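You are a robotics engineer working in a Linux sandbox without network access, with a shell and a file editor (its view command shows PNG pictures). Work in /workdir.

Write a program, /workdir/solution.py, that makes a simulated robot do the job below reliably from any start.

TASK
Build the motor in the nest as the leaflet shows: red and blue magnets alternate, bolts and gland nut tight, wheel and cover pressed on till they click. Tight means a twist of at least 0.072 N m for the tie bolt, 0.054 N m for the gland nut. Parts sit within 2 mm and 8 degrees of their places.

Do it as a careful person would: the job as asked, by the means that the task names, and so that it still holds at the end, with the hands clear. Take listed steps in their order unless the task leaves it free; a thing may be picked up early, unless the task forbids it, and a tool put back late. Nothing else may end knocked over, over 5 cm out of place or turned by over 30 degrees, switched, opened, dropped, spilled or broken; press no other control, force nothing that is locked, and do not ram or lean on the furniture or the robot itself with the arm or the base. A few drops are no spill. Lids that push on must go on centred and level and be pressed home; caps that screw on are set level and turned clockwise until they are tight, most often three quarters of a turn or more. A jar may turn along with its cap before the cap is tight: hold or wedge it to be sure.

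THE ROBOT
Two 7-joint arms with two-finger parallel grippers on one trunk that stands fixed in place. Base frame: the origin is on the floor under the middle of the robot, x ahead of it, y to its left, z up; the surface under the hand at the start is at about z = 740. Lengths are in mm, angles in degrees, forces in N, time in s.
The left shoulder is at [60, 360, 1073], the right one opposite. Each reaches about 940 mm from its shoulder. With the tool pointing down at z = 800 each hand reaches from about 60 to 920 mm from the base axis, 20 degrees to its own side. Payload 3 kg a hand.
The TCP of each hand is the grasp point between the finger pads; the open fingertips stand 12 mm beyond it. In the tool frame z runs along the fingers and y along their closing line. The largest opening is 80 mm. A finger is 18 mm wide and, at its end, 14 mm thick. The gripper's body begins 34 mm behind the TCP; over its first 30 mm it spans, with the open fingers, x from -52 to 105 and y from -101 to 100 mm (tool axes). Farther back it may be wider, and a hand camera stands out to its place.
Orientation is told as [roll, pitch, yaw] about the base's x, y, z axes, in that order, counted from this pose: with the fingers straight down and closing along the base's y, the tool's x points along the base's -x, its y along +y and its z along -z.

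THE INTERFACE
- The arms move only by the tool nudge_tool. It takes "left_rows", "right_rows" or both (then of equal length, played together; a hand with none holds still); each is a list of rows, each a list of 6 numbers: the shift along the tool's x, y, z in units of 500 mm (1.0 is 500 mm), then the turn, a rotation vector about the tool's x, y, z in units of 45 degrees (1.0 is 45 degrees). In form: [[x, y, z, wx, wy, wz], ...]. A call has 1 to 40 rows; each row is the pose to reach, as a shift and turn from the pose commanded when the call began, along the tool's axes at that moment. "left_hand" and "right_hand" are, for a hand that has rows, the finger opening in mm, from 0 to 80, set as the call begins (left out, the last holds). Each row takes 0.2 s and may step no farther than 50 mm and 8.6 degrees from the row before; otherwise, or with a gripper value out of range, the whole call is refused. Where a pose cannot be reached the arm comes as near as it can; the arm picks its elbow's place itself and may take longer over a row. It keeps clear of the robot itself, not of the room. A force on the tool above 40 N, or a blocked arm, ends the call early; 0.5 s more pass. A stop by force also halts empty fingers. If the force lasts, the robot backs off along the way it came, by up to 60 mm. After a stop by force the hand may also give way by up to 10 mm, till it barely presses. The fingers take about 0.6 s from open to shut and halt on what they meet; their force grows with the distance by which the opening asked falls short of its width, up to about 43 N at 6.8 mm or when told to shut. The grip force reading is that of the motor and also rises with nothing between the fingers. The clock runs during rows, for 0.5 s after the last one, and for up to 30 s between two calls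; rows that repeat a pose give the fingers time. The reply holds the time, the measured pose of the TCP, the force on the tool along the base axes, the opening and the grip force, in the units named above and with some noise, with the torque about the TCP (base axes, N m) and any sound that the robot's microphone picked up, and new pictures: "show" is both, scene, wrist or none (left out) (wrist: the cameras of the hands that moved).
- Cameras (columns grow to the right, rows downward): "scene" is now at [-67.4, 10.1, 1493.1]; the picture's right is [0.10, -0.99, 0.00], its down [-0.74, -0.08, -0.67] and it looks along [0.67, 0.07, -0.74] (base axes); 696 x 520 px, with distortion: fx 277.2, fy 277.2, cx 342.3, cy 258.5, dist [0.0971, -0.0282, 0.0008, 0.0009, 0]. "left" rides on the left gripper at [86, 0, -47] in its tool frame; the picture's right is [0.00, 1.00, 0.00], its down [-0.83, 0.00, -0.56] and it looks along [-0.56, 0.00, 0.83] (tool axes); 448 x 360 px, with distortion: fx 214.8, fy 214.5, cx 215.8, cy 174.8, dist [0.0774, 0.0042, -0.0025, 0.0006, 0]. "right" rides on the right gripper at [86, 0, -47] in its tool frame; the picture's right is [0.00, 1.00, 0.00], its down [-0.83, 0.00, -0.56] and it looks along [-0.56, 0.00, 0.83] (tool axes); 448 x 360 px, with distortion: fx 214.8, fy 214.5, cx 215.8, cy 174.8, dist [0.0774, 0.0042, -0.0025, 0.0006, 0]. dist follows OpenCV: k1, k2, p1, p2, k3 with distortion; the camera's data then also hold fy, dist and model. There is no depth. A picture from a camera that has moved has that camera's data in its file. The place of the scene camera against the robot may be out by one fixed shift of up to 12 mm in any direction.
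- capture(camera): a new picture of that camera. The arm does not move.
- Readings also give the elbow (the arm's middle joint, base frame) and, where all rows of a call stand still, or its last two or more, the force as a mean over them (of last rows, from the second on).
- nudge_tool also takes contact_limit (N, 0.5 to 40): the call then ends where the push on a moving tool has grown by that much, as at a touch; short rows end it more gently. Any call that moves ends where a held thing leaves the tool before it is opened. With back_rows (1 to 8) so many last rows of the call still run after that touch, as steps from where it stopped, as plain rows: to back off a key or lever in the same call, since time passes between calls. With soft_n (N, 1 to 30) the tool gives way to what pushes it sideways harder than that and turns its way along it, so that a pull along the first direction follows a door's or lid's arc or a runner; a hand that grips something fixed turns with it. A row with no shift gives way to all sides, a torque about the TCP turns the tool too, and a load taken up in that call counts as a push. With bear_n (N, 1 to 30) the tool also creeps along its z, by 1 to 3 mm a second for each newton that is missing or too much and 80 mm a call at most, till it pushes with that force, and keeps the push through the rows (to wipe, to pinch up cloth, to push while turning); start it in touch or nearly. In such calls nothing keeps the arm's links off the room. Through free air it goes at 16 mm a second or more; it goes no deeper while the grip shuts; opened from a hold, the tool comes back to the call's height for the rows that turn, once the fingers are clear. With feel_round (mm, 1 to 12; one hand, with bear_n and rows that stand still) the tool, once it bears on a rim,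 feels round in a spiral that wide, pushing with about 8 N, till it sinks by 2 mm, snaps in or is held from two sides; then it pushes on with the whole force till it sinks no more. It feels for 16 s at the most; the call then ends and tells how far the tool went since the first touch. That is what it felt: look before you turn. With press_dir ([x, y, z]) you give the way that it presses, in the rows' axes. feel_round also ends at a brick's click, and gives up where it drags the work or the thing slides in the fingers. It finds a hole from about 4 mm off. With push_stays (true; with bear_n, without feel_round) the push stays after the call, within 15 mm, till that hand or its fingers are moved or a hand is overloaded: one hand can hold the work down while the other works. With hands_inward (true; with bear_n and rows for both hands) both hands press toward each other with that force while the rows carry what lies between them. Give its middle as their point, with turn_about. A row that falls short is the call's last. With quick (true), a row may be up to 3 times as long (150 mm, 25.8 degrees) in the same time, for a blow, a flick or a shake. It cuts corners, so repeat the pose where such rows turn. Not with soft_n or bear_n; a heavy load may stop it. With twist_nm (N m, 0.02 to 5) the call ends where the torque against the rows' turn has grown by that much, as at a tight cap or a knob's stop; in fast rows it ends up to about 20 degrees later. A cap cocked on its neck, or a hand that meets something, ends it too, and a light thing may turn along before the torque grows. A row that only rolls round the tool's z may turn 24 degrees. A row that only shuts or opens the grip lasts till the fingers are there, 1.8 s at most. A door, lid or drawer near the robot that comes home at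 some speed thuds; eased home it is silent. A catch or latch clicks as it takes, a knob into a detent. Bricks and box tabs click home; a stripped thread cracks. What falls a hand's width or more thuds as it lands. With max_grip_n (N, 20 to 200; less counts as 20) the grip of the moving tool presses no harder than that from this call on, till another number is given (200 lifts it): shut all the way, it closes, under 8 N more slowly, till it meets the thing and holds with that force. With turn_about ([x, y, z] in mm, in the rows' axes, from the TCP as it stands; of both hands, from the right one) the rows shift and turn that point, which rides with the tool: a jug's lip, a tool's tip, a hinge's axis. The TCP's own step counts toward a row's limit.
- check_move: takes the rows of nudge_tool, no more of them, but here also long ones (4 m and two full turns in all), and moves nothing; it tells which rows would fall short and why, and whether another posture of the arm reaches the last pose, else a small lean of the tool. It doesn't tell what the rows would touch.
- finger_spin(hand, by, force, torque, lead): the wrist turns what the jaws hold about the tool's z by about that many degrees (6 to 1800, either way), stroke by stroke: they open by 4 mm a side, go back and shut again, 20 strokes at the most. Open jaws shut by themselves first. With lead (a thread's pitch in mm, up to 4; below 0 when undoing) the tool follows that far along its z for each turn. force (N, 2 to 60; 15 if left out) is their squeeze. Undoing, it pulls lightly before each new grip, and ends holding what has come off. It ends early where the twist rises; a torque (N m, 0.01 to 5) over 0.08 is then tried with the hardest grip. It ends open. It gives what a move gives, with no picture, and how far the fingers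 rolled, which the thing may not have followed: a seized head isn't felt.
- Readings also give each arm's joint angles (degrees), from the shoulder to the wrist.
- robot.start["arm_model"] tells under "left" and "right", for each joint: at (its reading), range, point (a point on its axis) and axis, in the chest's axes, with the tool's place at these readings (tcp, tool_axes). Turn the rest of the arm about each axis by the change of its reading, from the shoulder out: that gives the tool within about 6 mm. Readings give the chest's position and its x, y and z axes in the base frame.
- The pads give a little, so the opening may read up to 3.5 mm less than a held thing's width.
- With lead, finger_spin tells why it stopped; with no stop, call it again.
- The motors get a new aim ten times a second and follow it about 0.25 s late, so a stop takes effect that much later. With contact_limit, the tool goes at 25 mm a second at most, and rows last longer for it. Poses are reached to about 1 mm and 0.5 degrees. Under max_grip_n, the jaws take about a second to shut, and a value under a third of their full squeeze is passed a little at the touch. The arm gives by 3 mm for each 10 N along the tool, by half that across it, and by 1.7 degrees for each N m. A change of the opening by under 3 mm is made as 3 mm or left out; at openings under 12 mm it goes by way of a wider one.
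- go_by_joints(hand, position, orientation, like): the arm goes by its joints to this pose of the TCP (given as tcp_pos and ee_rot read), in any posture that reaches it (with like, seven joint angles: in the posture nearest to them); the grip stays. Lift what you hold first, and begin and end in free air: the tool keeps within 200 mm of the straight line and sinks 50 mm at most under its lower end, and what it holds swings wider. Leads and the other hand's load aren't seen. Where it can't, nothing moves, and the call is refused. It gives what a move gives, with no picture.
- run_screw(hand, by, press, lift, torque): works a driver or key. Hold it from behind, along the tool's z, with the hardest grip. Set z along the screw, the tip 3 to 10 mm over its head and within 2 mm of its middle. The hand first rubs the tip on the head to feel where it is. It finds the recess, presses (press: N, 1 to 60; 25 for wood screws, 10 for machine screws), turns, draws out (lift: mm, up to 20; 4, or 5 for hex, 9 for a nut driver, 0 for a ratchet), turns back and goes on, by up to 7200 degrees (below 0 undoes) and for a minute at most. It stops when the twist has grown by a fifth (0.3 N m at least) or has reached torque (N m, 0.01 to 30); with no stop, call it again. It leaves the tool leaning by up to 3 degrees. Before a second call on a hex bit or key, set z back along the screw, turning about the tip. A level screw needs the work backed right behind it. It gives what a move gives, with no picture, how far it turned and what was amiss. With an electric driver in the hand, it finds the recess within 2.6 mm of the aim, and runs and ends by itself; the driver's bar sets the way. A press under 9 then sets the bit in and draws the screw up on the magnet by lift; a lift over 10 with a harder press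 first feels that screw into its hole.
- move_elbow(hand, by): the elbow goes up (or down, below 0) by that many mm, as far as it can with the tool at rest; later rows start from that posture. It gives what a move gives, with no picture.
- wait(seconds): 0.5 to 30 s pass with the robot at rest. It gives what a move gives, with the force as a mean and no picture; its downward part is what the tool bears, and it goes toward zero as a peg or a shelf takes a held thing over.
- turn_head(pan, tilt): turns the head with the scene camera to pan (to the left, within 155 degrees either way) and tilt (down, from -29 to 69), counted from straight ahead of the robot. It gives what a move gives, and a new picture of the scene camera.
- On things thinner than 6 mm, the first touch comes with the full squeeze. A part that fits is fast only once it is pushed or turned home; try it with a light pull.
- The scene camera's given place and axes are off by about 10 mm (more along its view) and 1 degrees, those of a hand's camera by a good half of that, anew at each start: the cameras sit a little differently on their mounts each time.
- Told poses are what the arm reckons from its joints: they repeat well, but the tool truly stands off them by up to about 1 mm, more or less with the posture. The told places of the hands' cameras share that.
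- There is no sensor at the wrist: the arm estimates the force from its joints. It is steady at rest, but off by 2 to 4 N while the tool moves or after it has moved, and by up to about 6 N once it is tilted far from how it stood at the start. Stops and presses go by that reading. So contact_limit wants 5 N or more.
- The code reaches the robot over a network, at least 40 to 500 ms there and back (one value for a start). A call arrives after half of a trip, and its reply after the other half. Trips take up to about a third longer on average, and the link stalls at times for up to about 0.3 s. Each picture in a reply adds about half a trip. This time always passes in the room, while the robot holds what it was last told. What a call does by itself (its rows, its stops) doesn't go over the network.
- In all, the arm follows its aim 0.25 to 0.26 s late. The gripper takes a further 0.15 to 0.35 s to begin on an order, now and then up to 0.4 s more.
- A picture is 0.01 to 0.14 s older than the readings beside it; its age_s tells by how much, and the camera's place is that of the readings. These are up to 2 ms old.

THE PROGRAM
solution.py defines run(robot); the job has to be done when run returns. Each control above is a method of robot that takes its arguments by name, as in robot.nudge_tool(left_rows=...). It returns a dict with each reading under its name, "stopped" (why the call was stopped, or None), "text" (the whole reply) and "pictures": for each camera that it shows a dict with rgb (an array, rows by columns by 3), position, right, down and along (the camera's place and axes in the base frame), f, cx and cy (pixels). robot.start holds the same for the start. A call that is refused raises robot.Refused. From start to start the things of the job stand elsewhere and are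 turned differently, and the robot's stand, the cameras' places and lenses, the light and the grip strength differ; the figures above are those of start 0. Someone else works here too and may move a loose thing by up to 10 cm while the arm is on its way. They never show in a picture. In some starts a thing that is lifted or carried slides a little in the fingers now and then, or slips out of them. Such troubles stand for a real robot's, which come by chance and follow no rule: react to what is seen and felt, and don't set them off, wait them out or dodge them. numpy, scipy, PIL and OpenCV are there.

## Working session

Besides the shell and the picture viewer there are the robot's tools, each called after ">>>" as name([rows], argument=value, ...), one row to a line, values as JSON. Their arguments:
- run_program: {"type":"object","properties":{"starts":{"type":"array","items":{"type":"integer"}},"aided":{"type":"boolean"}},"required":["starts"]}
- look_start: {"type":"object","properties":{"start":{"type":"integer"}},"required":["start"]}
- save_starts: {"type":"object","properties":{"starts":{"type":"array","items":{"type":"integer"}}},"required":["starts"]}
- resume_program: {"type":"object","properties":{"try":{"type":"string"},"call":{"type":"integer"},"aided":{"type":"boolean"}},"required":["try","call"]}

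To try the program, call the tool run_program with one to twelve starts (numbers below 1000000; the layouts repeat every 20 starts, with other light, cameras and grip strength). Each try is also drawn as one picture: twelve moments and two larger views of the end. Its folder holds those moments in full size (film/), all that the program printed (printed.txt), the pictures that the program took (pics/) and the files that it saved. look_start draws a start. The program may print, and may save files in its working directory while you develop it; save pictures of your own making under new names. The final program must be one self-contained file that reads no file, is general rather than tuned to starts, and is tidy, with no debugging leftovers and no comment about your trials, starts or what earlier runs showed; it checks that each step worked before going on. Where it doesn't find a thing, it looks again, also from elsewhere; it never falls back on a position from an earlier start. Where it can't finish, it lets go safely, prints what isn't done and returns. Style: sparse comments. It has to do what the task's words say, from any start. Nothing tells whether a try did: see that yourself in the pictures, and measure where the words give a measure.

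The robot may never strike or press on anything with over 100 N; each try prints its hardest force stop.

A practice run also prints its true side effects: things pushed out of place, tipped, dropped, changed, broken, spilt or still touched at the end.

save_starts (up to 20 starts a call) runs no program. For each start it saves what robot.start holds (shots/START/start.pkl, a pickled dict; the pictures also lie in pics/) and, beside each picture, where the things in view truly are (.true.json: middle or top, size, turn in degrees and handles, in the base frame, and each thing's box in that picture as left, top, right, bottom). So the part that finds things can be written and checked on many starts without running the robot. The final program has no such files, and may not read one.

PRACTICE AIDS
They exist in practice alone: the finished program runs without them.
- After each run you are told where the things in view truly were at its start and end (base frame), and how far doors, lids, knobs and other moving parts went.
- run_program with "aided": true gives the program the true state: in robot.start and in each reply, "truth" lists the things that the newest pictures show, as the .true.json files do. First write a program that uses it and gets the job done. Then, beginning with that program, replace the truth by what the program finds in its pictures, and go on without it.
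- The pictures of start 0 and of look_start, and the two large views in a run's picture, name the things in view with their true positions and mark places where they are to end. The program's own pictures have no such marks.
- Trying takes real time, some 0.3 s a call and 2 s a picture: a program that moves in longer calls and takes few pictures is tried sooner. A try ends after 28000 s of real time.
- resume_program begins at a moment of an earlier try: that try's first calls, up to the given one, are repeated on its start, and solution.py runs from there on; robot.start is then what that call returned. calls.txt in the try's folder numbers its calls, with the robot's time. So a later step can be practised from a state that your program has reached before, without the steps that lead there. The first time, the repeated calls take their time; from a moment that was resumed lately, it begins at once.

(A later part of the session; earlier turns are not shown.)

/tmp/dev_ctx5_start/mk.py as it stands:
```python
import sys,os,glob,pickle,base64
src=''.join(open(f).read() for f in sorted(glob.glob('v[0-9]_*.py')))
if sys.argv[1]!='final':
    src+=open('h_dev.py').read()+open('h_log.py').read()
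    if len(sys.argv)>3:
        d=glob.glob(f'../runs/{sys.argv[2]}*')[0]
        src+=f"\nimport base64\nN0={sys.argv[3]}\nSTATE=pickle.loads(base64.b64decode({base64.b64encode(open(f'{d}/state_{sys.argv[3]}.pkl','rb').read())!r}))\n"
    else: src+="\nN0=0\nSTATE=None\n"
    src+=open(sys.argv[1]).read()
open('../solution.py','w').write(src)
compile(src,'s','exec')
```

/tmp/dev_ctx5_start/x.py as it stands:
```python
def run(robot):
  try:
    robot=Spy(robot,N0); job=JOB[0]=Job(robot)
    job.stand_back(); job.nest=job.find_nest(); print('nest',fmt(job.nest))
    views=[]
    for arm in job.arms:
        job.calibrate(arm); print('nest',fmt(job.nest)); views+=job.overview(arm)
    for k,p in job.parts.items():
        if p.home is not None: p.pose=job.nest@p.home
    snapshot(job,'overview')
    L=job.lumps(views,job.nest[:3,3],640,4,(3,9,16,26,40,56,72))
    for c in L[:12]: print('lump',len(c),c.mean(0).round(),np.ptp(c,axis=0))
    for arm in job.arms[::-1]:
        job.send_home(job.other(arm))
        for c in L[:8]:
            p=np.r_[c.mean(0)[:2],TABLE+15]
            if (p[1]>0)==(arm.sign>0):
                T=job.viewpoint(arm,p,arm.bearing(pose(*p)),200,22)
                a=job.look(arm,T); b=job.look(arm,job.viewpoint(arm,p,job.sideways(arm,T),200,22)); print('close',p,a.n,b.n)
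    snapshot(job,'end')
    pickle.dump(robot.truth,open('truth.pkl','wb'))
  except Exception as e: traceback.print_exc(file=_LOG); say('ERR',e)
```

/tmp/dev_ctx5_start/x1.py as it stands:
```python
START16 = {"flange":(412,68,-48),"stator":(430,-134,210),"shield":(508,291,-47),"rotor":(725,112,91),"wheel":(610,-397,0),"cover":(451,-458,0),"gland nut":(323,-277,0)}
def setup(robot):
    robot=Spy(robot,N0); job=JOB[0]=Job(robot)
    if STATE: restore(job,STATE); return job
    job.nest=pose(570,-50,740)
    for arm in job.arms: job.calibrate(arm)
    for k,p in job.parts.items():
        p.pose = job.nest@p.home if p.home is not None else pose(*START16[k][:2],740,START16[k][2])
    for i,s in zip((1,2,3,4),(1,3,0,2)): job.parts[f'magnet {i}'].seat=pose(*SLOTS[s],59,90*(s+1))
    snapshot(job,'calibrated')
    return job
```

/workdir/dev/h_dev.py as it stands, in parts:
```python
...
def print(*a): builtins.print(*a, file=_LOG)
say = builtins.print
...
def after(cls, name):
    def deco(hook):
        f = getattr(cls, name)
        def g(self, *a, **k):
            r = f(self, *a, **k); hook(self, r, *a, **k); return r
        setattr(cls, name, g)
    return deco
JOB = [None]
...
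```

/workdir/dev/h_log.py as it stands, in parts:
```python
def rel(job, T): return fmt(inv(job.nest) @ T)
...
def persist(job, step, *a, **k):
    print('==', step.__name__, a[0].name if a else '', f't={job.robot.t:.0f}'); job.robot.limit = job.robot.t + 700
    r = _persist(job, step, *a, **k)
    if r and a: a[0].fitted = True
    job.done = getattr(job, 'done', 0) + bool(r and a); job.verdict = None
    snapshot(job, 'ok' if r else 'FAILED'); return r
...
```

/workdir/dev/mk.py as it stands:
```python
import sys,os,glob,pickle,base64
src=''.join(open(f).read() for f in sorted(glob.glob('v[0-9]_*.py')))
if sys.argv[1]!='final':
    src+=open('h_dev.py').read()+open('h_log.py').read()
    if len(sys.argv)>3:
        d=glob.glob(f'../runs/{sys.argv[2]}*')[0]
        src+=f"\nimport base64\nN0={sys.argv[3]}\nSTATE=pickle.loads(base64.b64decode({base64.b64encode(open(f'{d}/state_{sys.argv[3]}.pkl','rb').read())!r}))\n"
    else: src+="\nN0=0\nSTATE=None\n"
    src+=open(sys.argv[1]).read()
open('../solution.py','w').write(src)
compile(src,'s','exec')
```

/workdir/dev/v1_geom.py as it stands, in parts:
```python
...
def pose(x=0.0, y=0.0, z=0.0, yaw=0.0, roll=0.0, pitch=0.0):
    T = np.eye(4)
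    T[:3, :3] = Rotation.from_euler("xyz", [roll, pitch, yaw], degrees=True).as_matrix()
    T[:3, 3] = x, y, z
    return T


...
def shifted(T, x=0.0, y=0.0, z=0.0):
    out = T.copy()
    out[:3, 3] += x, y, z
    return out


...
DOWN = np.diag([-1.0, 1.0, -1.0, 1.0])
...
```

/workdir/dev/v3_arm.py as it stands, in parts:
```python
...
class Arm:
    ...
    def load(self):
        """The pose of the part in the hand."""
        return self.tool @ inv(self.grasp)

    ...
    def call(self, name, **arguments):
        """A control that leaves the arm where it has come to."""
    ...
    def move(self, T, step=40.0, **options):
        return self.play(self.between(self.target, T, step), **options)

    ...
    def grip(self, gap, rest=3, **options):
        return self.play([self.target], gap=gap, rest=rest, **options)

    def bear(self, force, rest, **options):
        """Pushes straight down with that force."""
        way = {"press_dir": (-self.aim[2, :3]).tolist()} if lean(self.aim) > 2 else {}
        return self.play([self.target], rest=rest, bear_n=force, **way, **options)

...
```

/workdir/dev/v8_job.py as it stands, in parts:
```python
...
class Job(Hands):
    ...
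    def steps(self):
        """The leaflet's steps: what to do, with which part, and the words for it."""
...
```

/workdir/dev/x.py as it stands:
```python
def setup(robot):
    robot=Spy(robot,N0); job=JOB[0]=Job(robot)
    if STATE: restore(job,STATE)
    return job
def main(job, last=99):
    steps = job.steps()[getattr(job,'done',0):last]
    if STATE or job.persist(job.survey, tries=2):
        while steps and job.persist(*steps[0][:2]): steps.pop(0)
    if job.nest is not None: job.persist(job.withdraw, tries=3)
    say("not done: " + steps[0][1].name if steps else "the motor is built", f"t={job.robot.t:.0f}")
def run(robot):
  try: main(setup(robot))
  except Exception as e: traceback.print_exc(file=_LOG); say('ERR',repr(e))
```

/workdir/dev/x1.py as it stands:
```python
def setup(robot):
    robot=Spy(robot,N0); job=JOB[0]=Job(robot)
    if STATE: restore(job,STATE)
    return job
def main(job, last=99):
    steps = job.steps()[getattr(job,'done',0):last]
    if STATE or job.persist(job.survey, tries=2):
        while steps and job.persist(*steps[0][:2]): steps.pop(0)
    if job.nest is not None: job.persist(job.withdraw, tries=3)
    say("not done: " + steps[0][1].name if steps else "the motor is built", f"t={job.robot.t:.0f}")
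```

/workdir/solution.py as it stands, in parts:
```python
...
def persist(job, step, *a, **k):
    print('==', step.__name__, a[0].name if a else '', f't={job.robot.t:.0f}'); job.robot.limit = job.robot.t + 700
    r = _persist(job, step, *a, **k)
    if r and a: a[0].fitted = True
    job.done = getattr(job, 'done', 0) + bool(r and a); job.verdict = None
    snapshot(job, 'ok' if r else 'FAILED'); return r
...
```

```bash
cd /workdir/runs; for s in 300 301 304 305 310 317 319; do echo "--- $s"; grep -B5 -A5 "fell short" 033_start$s/log.txt | cut -c1-200; done; head -5 033_start300/calls.txt
```

```text
--- 300
   gripped right (0.3,0.1,12.6 y15.0 t179.9) lean 0 cost 2 gap 23.1 j [  9.  30.   5. 133.  -7.  16.   5.]
   in hand v327 0.59 0 [-0.01 -0.07  0.05  0.04 -0.38 -0.  ] load (0.6,-0.3,136.6 y3.1 t0.2) TRUE[1, -1, 141] z136..147 y17 t1
   lowered to 0.0 (0.2,-0.9,121.0 y3.1 t0.7) force [ 2.6 -0.6 -1.4]
   sunk [-0.2 -0.6  2. ]
   [330 ] heard: snap
the right arm was stopped on its way (fell short)
   inspect v337 True 0.76 [-0.62  0.37  0.95  0.73 -0.76 -0.03] | rival 0.77 (0.0,0.2,120.1 y3.0 t2.3) TRUE[0, 0, 124] z119..130 y17 t0 | base (-1.2,-1.5,12.0 y3.1 t0.3)
## state 337 t=1091 ok
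== click_on cover t=1091
   confirm v338 True 0.65 [-0.24 -0.12  0.19 -0.   -0.01 -0.  ] (-136.2,-226.6,0.3 y-0.1 t0.2) TRUE[-136, -226, 16] z0..32 y174 t0
   confirm v339 True 0.54 [-0.28  0.51  0.02  0.29 -0.03 -0.03] (-135.5,-226.0,0.3 y-0.1 t0.4) TRUE[-136, -226, 16] z0..32 y174 t0
--- 301
   in hand v392 0.7 0 [-0.03 -0.12 -0.18 -0.13  0.13  0.  ] load (0.8,0.0,136.1 y-60.4 t0.2) TRUE[1, -1, 140] z135..146 y-11 t1
   [394 ] row 3 (right): touch
   lowered to 1.5 (0.7,-0.0,121.1 y-60.3 t0.4) force [ 0.6 -1.1  1.6]
   sunk [0.3 0.1 2.1]
   [396 ] heard: snap
the right arm was stopped on its way (fell short)
   inspect v403 True 0.69 [-0.46 -0.04  1.2   0.77 -0.75 -0.03] | rival 0.71 (0.1,0.1,120.3 y-0.2 t2.1) TRUE[0, -1, 124] z119..130 y-11 t0 | base (-1.4,-1.5,12.0 y-0.2 t0.4)
## state 403 t=1416 ok
== click_on cover t=1416
   confirm v406 True 0.88 [ 0.27 -0.17  0.04  0.05 -0.37  0.01] (20.4,-89.2,0.2 y-0.0 t0.3) TRUE[20, -90, 16] z0..33 y152 t0
   confirm v407 True 0.5 [-0.2  -0.25  0.12 -0.15  0.02 -0.02] (20.2,-88.5,0.3 y-0.1 t0.3) TRUE[20, -90, 16] z0..33 y152 t0
--- 304
   gripped right (-0.2,-0.1,12.7 y15.0 t179.8) lean 0 cost 2 gap 22.8 j [ 19.  33.  -3. 128.   6.  19.  -4.]
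   in hand v363 0.57 0 [-0.03 -0.11 -0.37  0.14 -0.21  0.  ] load (0.6,0.3,136.5 y-18.9 t0.8) TRUE[1, 0, 142] z136..147 y8 t1
   lowered to 1.5 (0.7,-0.1,120.4 y-18.9 t0.7) force [-1.  -0.4  1.5]
   sunk [ 0.1 -0.4  1.5]
   [366 ] heard: snap
the right arm was stopped on its way (fell short)
   inspect v373 True 0.72 [-0.68 -0.27  0.26  0.12 -0.6  -0.05] | rival 0.73 (0.1,0.1,119.5 y-3.8 t2.5) TRUE[0, 0, 124] z119..130 y11 t0 | base (-1.7,-0.0,12.4 y-3.8 t0.8)
## state 373 t=1297 ok
== click_on cover t=1297
   confirm v376 True 0.55 [-0.04  0.25  0.   -0.14  0.06  0.  ] (-60.1,135.3,0.1 y-0.1 t0.0) TRUE[-60, 136, 16] z0..32 y-139 t0
   confirm v377 True 0.54 [-0.33 -0.16  0.17  0.17  0.38 -0.  ] (-59.5,136.2,0.2 y-0.1 t0.4) TRUE[-60, 136, 16] z0..32 y-139 t0
--- 305
   in hand v381 0.4 0 [-0.01 -0.2  -0.2   0.14  0.18  0.  ] load (1.1,0.2,139.8 y43.9 t0.3) TRUE[2, 0, 156] z140..173 y81 t1
   [383 ] row 3 (right): touch
   lowered to 1.2 (0.4,0.4,111.2 y43.9 t0.2) force [0.9 1.7 5. ]
   sunk [ 0.1 -0.1  1.2]
   [385 ] heard: snap
the right arm was stopped on its way (fell short)
   inspect v393 True 0.59 [ 0.59 -0.24  1.19  0.3   0.43 -0.02] | rival 0.59 (0.7,0.4,111.4 y-1.0 t0.7) TRUE[1, 0, 126] z110..143 y82 t0 | base (0.0,-0.7,97.5 y89.9 t0.4)
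## state 393 t=1298 ok
== screw_on gland nut t=1298
   confirm v396 True 0.87 [-0.1   0.11 -0.08  0.11 -0.07  0.  ] (24.8,-116.5,-0.1 y-0.2 t0.2) TRUE[26, -117, 8] z0..16 y45 t0
   confirm v397 True 0.71 [ 0.17  0.05 -0.12 -0.12 -0.01 -0.01] (25.0,-116.5,-0.2 y-0.2 t0.1) TRUE[26, -117, 8] z0..16 y45 t0
--- 310
   gripped right (0.4,-0.1,14.9 y-10.0 t180.0) lean 0 cost 15 gap 22.6 j [28. 52. -8. 89. 10. 39. 26.]
   in hand v395 0.76 0 [-0.01  0.02 -0.24 -0.01 -0.17  0.  ] load (0.7,-0.0,136.3 y35.9 t0.2) TRUE[1, 1, 141] z136..147 y95 t1
   lowered to 1.6 (0.5,-0.0,120.6 y36.4 t0.2) force [ 0.2 -0.2  1.2]
   sunk [0.  0.4 1.6]
   [398 ] heard: snap
the right arm was stopped on its way (fell short)
   inspect v405 True 0.72 [-0.52  0.04  0.95  0.38 -0.72 -0.02] | rival 0.73 (0.2,-0.2,120.1 y21.2 t2.0) TRUE[0, 1, 124] z119..130 y96 t0 | base (-0.5,-1.0,12.7 y111.2 t0.2)
## state 405 t=1330 ok
== click_on cover t=1330
   confirm v408 True 0.94 [-0.25  0.03  0.03  0.13  0.14  0.02] (-8.5,-457.5,0.2 y0.0 t0.2) TRUE[-9, -457, 16] z0..32 y-36 t0
   confirm v409 True 0.53 [-0.33  0.14 -0.05  0.07  0.46  0.03] (-7.9,-457.3,0.1 y0.1 t0.5) TRUE[-9, -457, 16] z0..32 y-36 t0
--- 317
   [335 ] row 2 (left): touch
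   lowered to 5.1 (0.8,-0.3,126.4 y29.3 t0.0) force [ 2.  -0.9 -0.5]
   sunk [-0.  -0.4  1.7]
   [342 ] heard: snap
   pressed -5.7
the left arm was stopped on its way (fell short)
   inspect v349 True 0.68 [-1.33  0.44  1.15  0.78 -0.58  0.02] | rival 0.69 (-0.4,0.7,120.4 y-0.7 t2.1) TRUE[-1, 0, 124] z119..130 y-90 t0 | base (-0.2,-1.4,12.0 y89.3 t0.2)
## state 349 t=1102 ok
== click_on cover t=1102
   confirm v350 True 0.64 [-0.09  0.37  0.3  -0.03 -0.04 -0.01] (-223.4,-19.8,0.5 y0.0 t0.0) TRUE[-223, -19, 16] z0..32 y-63 t0
   confirm v351 True 0.46 [ 0.2  -0.02  0.12  0.07 -0.05 -0.  ] (-223.2,-18.8,0.6 y0.0 t0.1) TRUE[-223, -19, 16] z0..32 y-63 t0
--- 319
   in hand v336 0.37 0.43 [-0.04  0.18 -0.02  0.13 -0.19 -0.01] load (-0.2,-0.7,139.2 y-0.3 t0.4) TRUE[0, -1, 155] z139..172 y97 t0
   [338 ] row 3 (left): touch
   lowered to 1.4 (0.4,-0.2,111.4 y-0.6 t0.4) force [ 0.6 -1.1  3.6]
   sunk [ 0.4 -0.1  1.4]
   [340 ] heard: snap
the left arm was stopped on its way (fell short)
   inspect v348 True 0.63 [ 0.09 -0.02  1.39  0.17  0.22  0.02] | rival 0.63 (-0.1,-0.2,111.6 y-0.5 t0.6) TRUE[0, 0, 126] z110..143 y96 t0 | base (0.0,-0.6,97.5 y90.0 t0.4)
## state 348 t=1137 ok
== screw_on gland nut t=1137
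   confirm v349 True 0.73 [ 0.05 -0.18 -0.18  0.04  0.05  0.  ] (-209.8,-115.4,-0.2 y-0.0 t0.2) TRUE[-210, -116, 8] z0..16 y22 t0
   confirm v350 True 0.72 [ 0.07  0.12 -0.1   0.02 -0.14 -0.01] (-209.7,-115.3,-0.3 y-0.0 t0.2) TRUE[-210, -116, 8] z0..16 y22 t0
1 1.3 s nudge_tool
2 2.9 s go_by_joints
3 3.9 s nudge_tool
4 5.8 s go_by_joints
5 7.0 s turn_head
```

```bash
cd /workdir/dev; grep "## state" ../runs/033_start312/log.txt | tail -3; grep "## state" ../runs/033_start300/log.txt | tail -5; cat > x5.py <<'EOF'
@after(Arm, 'play')
def _(arm, r, poses, gap=None, rest=0, show=False, **o):
    job=JOB[0]; print('      ', job.robot.n, 'asked', rel(job, poses[-1]), 'tool', rel(job, arm.tool), 'F', arm.force, 'gap', arm.gap, gap, o, r and r[:40])
    if 'bear_n' in o: print(arm.reply['text'])
def run(robot):
  try:
    job=setup(robot); s=job.steps()[job.done]; job.persist(*s[:2],tries=1)
  except Exception as e: traceback.print_exc(file=_LOG); say('ERR',repr(e))
EOF
cat x1.py x5.py > x.py
```

```text
## state 390 t=1297 ok
## state 395 t=1312 ok
## state 406 t=1344 ok
## state 311 t=1015 ok
## state 337 t=1091 ok
## state 350 t=1128 ok
## state 361 t=1230 ok
## state 363 t=1235 ok
```

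```bash
cd /workdir/dev; python3 mk.py x.py 033_start312 406; sed -i 's/job.robot.t + 700/job.robot.t + 75/' ../solution.py
```

```text
(no output)
```

>>> resume_program(try="033_start312", call=406, aided=true)

```text
start 312: the program ran to its end; ended at 1401 s after 21 calls; force stops 1, the hardest at 40 N; side effects: none; picture: runs/034_start312/film.png
truly, at the start (base frame, mm): front flange middle [606.0, 318.0, 747.0], turned -53.0 degrees; wound stator middle [489.0, 80.0, 766.0], turned 163.0 degrees; rear shield middle [494.0, 512.0, 752.0], turned 138.0 degrees; slotted rotor middle [522.0, 272.0, 797.0], turned 104.0 degrees; sealed bearing middle [700.0, 311.0, 761.0], turned -90.0 degrees; sealed bearing middle [700.0, 369.0, 761.0], turned -90.0 degrees; balance ring middle [700.0, 427.0, 761.0], turned -90.0 degrees; preload washer middle [700.0, 485.0, 758.0], turned -90.0 degrees; red magnet middle [570.0, -16.0, 759.0], turned -90.0 degrees; blue magnet middle [570.0, -88.0, 759.0], turned -90.0 degrees; red magnet middle [570.0, -52.0, 759.0], turned -90.0 degrees; blue magnet middle [570.0, -124.0, 759.0], turned -90.0 degrees; hall board middle [585.0, -210.0, 761.0], turned -90.0 degrees; tie bolt middle [725.0, 9.0, 779.0], turned -90.0 degrees; tie bolt middle [725.0, -27.0, 779.0], turned -90.0 degrees; tie bolt middle [725.0, -63.0, 779.0], turned -90.0 degrees
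truly, at the end (base frame, mm): front flange middle [360.0, -380.0, 772.0], turned -1.0 degrees; wound stator middle [359.0, -380.0, 801.0], turned -91.0 degrees; rear shield middle [360.0, -379.0, 836.0], turned 89.0 degrees; slotted rotor middle [360.0, -380.0, 797.0], turned 89.0 degrees; sealed bearing middle [360.0, -380.0, 775.0], turned -120.0 degrees; sealed bearing middle [360.0, -380.0, 829.0], turned -122.0 degrees; balance ring middle [360.0, -380.0, 821.0], turned -121.0 degrees; preload washer middle [360.0, -380.0, 834.0], turned -137.0 degrees; red magnet middle [360.0, -369.0, 802.0], turned -91.0 degrees; blue magnet middle [371.0, -380.0, 802.0], turned 179.0 degrees; red magnet middle [360.0, -391.0, 802.0], turned -91.0 degrees; blue magnet middle [349.0, -380.0, 802.0], turned 179.0 degrees; hall board middle [360.0, -380.0, 846.0], turned -91.0 degrees; tie bolt middle [384.0, -357.0, 806.0], turned -117.0 degrees; tie bolt middle [337.0, -356.0, 806.0], turned 99.0 degrees; tie bolt middle [337.0, -403.0, 806.0], turned 149.0 degrees
```

```bash
cd /workdir/runs; cut -c1-250 034_start312/log.txt | grep -v "^[a-z]*_\(joint\|elbow\|ee_rot\|moment\)\|^chest\|^head\|^left_\|^truth" | head -80
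```

```text
== click_on wheel t=1344
       407 asked (-48.5,-331.3,72.8 y140.0 t180.0) tool (-48.4,-331.6,72.5 y140.1 t179.9) F [0.8 1.3 0.4] gap 79.5 80 {} None
   confirm v407 True 0.77 [ 0.52  0.46 -0.1   0.06  0.13  0.  ] (6.5,-377.5,-0.0 y-0.0 t0.2) 
       409 asked (6.5,-377.5,30.1 y-0.0 t179.8) tool (5.8,-377.3,29.9 y0.1 t179.5) F [-1.1  0.4  0.5] gap 52.5 53 {} None
   confirm v409 True 0.67 [ 0.83 -0.32  0.1   0.11 -0.16 -0.02] (7.3,-377.8,0.1 y-0.0 t0.3) 
   confirm v409 True 0.7 [ 0.12 -0.1   0.59  0.19 -0.01 -0.01] (6.6,-377.6,0.6 y-0.0 t0.4) 
       410 asked (6.6,-377.7,30.0 y-0.0 t179.6) tool (6.9,-377.4,30.0 y0.1 t179.5) F [-0.8  0.8  0.8] gap 36.6 37 {} None
       411 asked (6.6,-377.6,13.6 y-0.0 t179.6) tool (7.2,-377.9,13.4 y-0.2 t179.6) F [-0.2  0.2  0.6] gap 36.6 None {'contact_limit': 10} None
       412 asked (6.6,-377.6,13.6 y-0.0 t179.6) tool (7.2,-377.9,13.3 y-0.2 t179.6) F [-0.2  0.1  0.5] gap 22.9 0 {} None
   gripped right (0.6,0.0,12.8 y-0.0 t179.9) lean 0 cost 9 gap 22.9 j [ 13.  36.  -4. 120.   7.  24.   3.]
       413 asked (0.8,-0.3,148.8 y0.4 t179.8) tool (0.8,0.4,148.6 y0.2 t179.7) F [ 0.8  1.5 -0.5] gap 22.9 None {} None
   in hand v413 0.61 0 [-0.02  0.02 -0.45 -0.03 -0.41  0.  ] load (0.4,0.3,135.7 y0.2 t0.4) 
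       414 asked (0.8,-0.3,141.8 y0.4 t179.8) tool (0.5,-0.7,141.9 y0.7 t179.6) F [0.5 1.8 0.9] gap 22.9 None {} None
       415 asked (0.8,-0.3,131.8 y0.4 t179.8) tool (1.1,0.1,133.6 y0.2 t179.7) F [-1.7  1.3  2.2] gap 22.9 None {'contact_limit': 7} None
   lowered to 1.8 (0.5,0.1,120.8 y0.2 t0.4) force [-1.7  1.3  2.2]
   sunk [0.3 0.4 1.8]
       416 asked (0.8,-0.3,131.8 y0.4 t179.8) tool (1.8,1.0,131.4 y0.1 t179.3) F [-7.2 -3.3 26.9] gap 22.6 None {'bear_n': 28} None
t: 1374.1
right_tcp_pos: [621.3, 101.0, 872.2]
right_contact_force: [-7.2, -3.3, 26.9]
right_mean force: [-6.65, -2.78, 23.46]
right_finger_gap: 22.6
right_grip_force: 30.9
right joints allow a turn about the tool's z of: [100.0, -270.0]
stops so far: 1, the hardest at 40 N
       417 asked (1.8,1.0,131.4 y0.1 t179.3) tool (1.8,0.7,131.9 y0.1 t179.3) F [-1.3  1.  -0.5] gap 30.7 31 {} None
       418 asked (1.8,0.7,151.0 y0.1 t179.3) tool (1.0,-0.5,133.1 y0.1 t179.7) F [-1.1  0.6  0.5] gap 30.7 None {} fell short
       419 asked (0.2,-0.3,151.0 y0.1 t180.0) tool (0.6,0.4,151.6 y0.5 t179.7) F [-0.4  0.3 -1.2] gap 22.6 0 {} None
       420 asked (0.2,-0.3,140.0 y0.1 t180.0) tool (0.3,-0.2,140.0 y0.5 t179.7) F [-0.9  0.5  1.8] gap 22.6 None {'contact_limit': 6} None
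   [421 ] heard: snap
       421 asked (0.2,-0.3,140.0 y0.1 t180.0) tool (1.7,1.1,134.2 y0.5 t179.4) F [-4.3 -3.1 29.7] gap 22.6 None {'bear_n': 30} None
t: 1383.6
right_tcp_pos: [621.2, 101.1, 875.0]
right_contact_force: [-4.3, -3.1, 29.7]
right_mean force: [-2.97, -2.1, 21.22]
right_finger_gap: 22.6
right_grip_force: 31.2
right joints allow a turn about the tool's z of: [100.0, -270.0]
heard: snap
stops so far: 1, the hardest at 40 N
       422 asked (1.7,1.1,142.2 y0.5 t179.4) tool (1.5,1.0,134.2 y0.5 t179.4) F [ 0.   0.6 16. ] gap 22.6 None {} None
   pressed -6.8
       423 asked (1.7,1.1,320.0 y0.5 t180.0) tool (2.1,0.7,301.9 y-0.0 t179.2) F [ 0.2  0.4 -9.6] gap 22.2 None {} fell short
       424 asked (2.1,0.7,320.0 y-0.0 t179.2) tool (2.9,0.3,319.8 y-0.0 t179.1) F [ -0.2   0.9 -12.4] gap 22.2 None {} None
   [426 ] heard: thud
       426 asked (22.5,-0.1,192.7 y0.5 t180.0) tool (21.2,1.2,193.9 y0.6 t179.9) F [ 0.   1.1 -0.1] gap 79.5 80 {} None
       427 asked (0.0,22.0,192.7 y90.5 t180.0) tool (-0.8,23.0,192.6 y90.5 t179.7) F [ 0.5  0.7 -0.6] gap 79.5 None {} None
   inspect v427 False 0.13 [ 0.67 -0.41 -0.14 -0.01 -0.01  0.  ] | rival 0.14 (4.1,1.5,134.9 y0.4 t10.3)  | base (-0.9,-1.0,12.1 y0.4 t0.2)
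the wheel has not clicked home
## state 427 t=1401 FAILED
```

```bash
cd /workdir/dev; python3 -c "
import pickle; print(pickle.load(open('layouts.pkl','rb'))[16])"; cat > x5.py <<'EOF'
def run(robot):
  try:
    job=setup(robot); arm=job.arms[0]
    def st(tag): say(f'{tag:14s} t={job.robot.t:.1f} aim {arm.aim[2,3]:.1f} told {arm.told[:3,3]} F {arm.force}')
    arm.move(pose(400,500,1030)@DOWN,gap=0); arm.move(pose(400,500,765)@DOWN,rest=3)
    for name in ('none','still','bear3','bear2x8','elbow','bear10'):
        arm.move(pose(400,500,762)@DOWN,rest=3); arm.move(pose(400,500,762)@DOWN,rest=3); arm.move(pose(400,500,750)@DOWN,contact_limit=6,rest=2)
        arm.bear(10 if name=='bear10' else 28,8); st('bear')
        if name=='still': arm.grip(None,rest=4)
        if name=='bear3': arm.bear(3,4)
        if name=='bear2x8': arm.bear(2,8)
        if name=='elbow': arm.call('move_elbow',by=2.0)
        st(name)
        arm.move(shifted(arm.target,z=25),step=8); st('  up 25')
        arm.aim=arm.told.copy()
    arm.move(shifted(arm.target,z=100))
  except Exception as e: traceback.print_exc(file=_LOG); say('ERR',repr(e))
EOF
cat x1.py x5.py > x.py; python3 mk.py x.py
```

```text
{'flange': (412, 68, 740, -48), 'stator': (430, -134, 740, 120), 'shield': (508, 291, 740, -47), 'rotor': (725, 112, 740, 91), 'wheel': (610, -397, 740, 0), 'cover': (451, -458, 740, 0), 'nut': (323, -277, 740, 0)}
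```

>>> run_program(starts=[36])

```text
start 36: the program ran to its end; ended at 67 s after 37 calls; force stops 4, the hardest at 40 N; side effects: none; picture: runs/035_start36/film.png
truly, at the start (base frame, mm): front flange middle [412.0, 68.0, 747.0], turned -48.0 degrees; wound stator middle [430.0, -134.0, 766.0], turned 120.0 degrees; rear shield middle [508.0, 291.0, 752.0], turned -47.0 degrees; slotted rotor middle [725.0, 112.0, 797.0], turned 91.0 degrees; sealed bearing middle [650.0, 161.0, 761.0], turned -90.0 degrees; sealed bearing middle [650.0, 219.0, 761.0], turned -90.0 degrees; balance ring middle [650.0, 277.0, 761.0], turned -90.0 degrees; preload washer middle [650.0, 335.0, 758.0], turned -90.0 degrees; red magnet middle [520.0, -166.0, 759.0], turned -90.0 degrees; blue magnet middle [520.0, -238.0, 759.0], turned -90.0 degrees; red magnet middle [520.0, -202.0, 759.0], turned -90.0 degrees; blue magnet middle [520.0, -274.0, 759.0], turned -90.0 degrees; hall board middle [535.0, -360.0, 761.0], turned -90.0 degrees; tie bolt middle [675.0, -141.0, 779.0], turned -90.0 degrees; tie bolt middle [675.0, -177.0, 779.0], turned -90.0 degrees; tie bolt middle [675.0, -213.0, 779.0], turned -90.0 degrees
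truly, at the end (base frame, mm): front flange middle [412.0, 68.0, 747.0], turned -48.0 degrees; wound stator middle [430.0, -134.0, 766.0], turned 120.0 degrees; rear shield middle [508.0, 291.0, 752.0], turned -47.0 degrees; slotted rotor middle [725.0, 112.0, 797.0], turned 91.0 degrees; sealed bearing middle [650.0, 161.0, 761.0], turned -90.0 degrees; sealed bearing middle [650.0, 219.0, 761.0], turned -90.0 degrees; balance ring middle [650.0, 277.0, 761.0], turned -90.0 degrees; preload washer middle [650.0, 335.0, 758.0], turned -90.0 degrees; red magnet middle [520.0, -166.0, 759.0], turned -90.0 degrees; blue magnet middle [520.0, -238.0, 759.0], turned -90.0 degrees; red magnet middle [520.0, -202.0, 759.0], turned -90.0 degrees; blue magnet middle [520.0, -274.0, 759.0], turned -90.0 degrees; hall board middle [535.0, -360.0, 761.0], turned -90.0 degrees; tie bolt middle [675.0, -141.0, 779.0], turned -90.0 degrees; tie bolt middle [675.0, -177.0, 779.0], turned -90.0 degrees; tie bolt middle [675.0, -213.0, 779.0], turned -90.0 degrees
bear           t=14.2 aim 752.1 told [398.8 500.4 752.1] F [-6.5 -0.9 28.7]
none           t=14.2 aim 752.1 told [398.8 500.4 752.1] F [-6.5 -0.9 28.7]
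  up 25        t=15.7 aim 777.1 told [399.4 500.6 767.4] F [-0.7 -0.1 -2.9]
bear           t=22.7 aim 752.2 told [400.1 500.7 752.2] F [-6.7 -1.3 28.1]
still          t=24.4 aim 752.2 told [400.1 500.7 752.2] F [-6.8 -1.3 28.1]
  up 25        t=25.9 aim 777.2 told [399.8 500.8 767.4] F [-0.5  1.2 -2.8]
bear           t=32.9 aim 752.2 told [399.2 500.2 752.2] F [-6.3 -2.2 27.7]
bear3          t=34.6 aim 752.2 told [399.2 500.2 752.2] F [-1.6 -1.1  4.1]
  up 25        t=36.1 aim 777.2 told [399.5 500.  775.8] F [-0.8  0.6 -2.4]
bear           t=43.2 aim 752.3 told [399.7 500.1 752.3] F [-7.  -1.9 28.9]
bear2x8        t=45.7 aim 752.3 told [399.7 500.1 752.3] F [-1.8 -0.3  2.3]
  up 25        t=47.2 aim 777.3 told [399.7 499.4 776.5] F [ 0.4 -0.4 -0.5]
bear           t=54.2 aim 752.3 told [400.3 500.1 752.3] F [-7.2 -0.4 27.7]
elbow          t=55.2 aim 752.3 told [400.3 500.1 752.3] F [-7.  -0.4 27.8]
  up 25        t=56.7 aim 777.3 told [399.8 500.  767.2] F [-0.2 -0.6 -1.3]
bear           t=63.8 aim 752.2 told [400.5 499.6 752.2] F [-2.2 -1.7 11.6]
bear10         t=63.8 aim 752.2 told [400.5 499.6 752.2] F [-2.2 -1.7 11.6]
  up 25        t=65.3 aim 777.2 told [400.1 499.6 772.8] F [ 0.4  0.4 -1.4]
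```

```bash
cd /workdir/runs; cut -c1-200 035_start36/log.txt; for s in 304 312 315 318; do cat 033_start$s/printed.txt | tail -3; done; grep -c "passed its limit" 029_*/log.txt 028_*/log.txt | grep -v ":0"; grep -h -B2 "passed its limit" 029_*/log.txt 028_*/log.txt 032_*/log.txt | cut -c1-150 | head -70
```

```text
   [5 ] row 3 (left): the force on the tool passed its limit at 40 N (the readings are from after the stop)
   [10 ] row 3 (left): the force on the tool passed its limit at 40 N (the readings are from after the stop)
   [16 ] row 2 (left): the force on the tool passed its limit at 40 N (the readings are from after the stop)
   [22 ] row 3 (left): touch
   [28 ] row 2 (left): the force on the tool passed its limit at 40 N (the readings are from after the stop)
   [34 ] row 2 (left): touch
solution.py:122: RuntimeWarning: invalid value encountered in divide
  self.n = np.c_[self.d[:, 1], -self.d[:, 0]] / np.linalg.norm(self.d, axis=1)[:, None]
the motor is built t=1485
ERR RuntimeError('dev time limit')
the motor is built t=1294
solution.py:122: RuntimeWarning: invalid value encountered in divide
  self.n = np.c_[self.d[:, 1], -self.d[:, 0]] / np.linalg.norm(self.d, axis=1)[:, None]
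the motor is built t=1382
029_start260/log.txt:1
   gripped right (0.3,0.0,-2.7 y-170.0 t0.1) lean 0 cost 7 gap 22.7 j [ 21.  29.   4. 135.  -6.  16.  10.]
   HANDED False
   [405 ] row 2 (right): the force on the tool passed its limit at 40 N (the readings are from after the stop)
```

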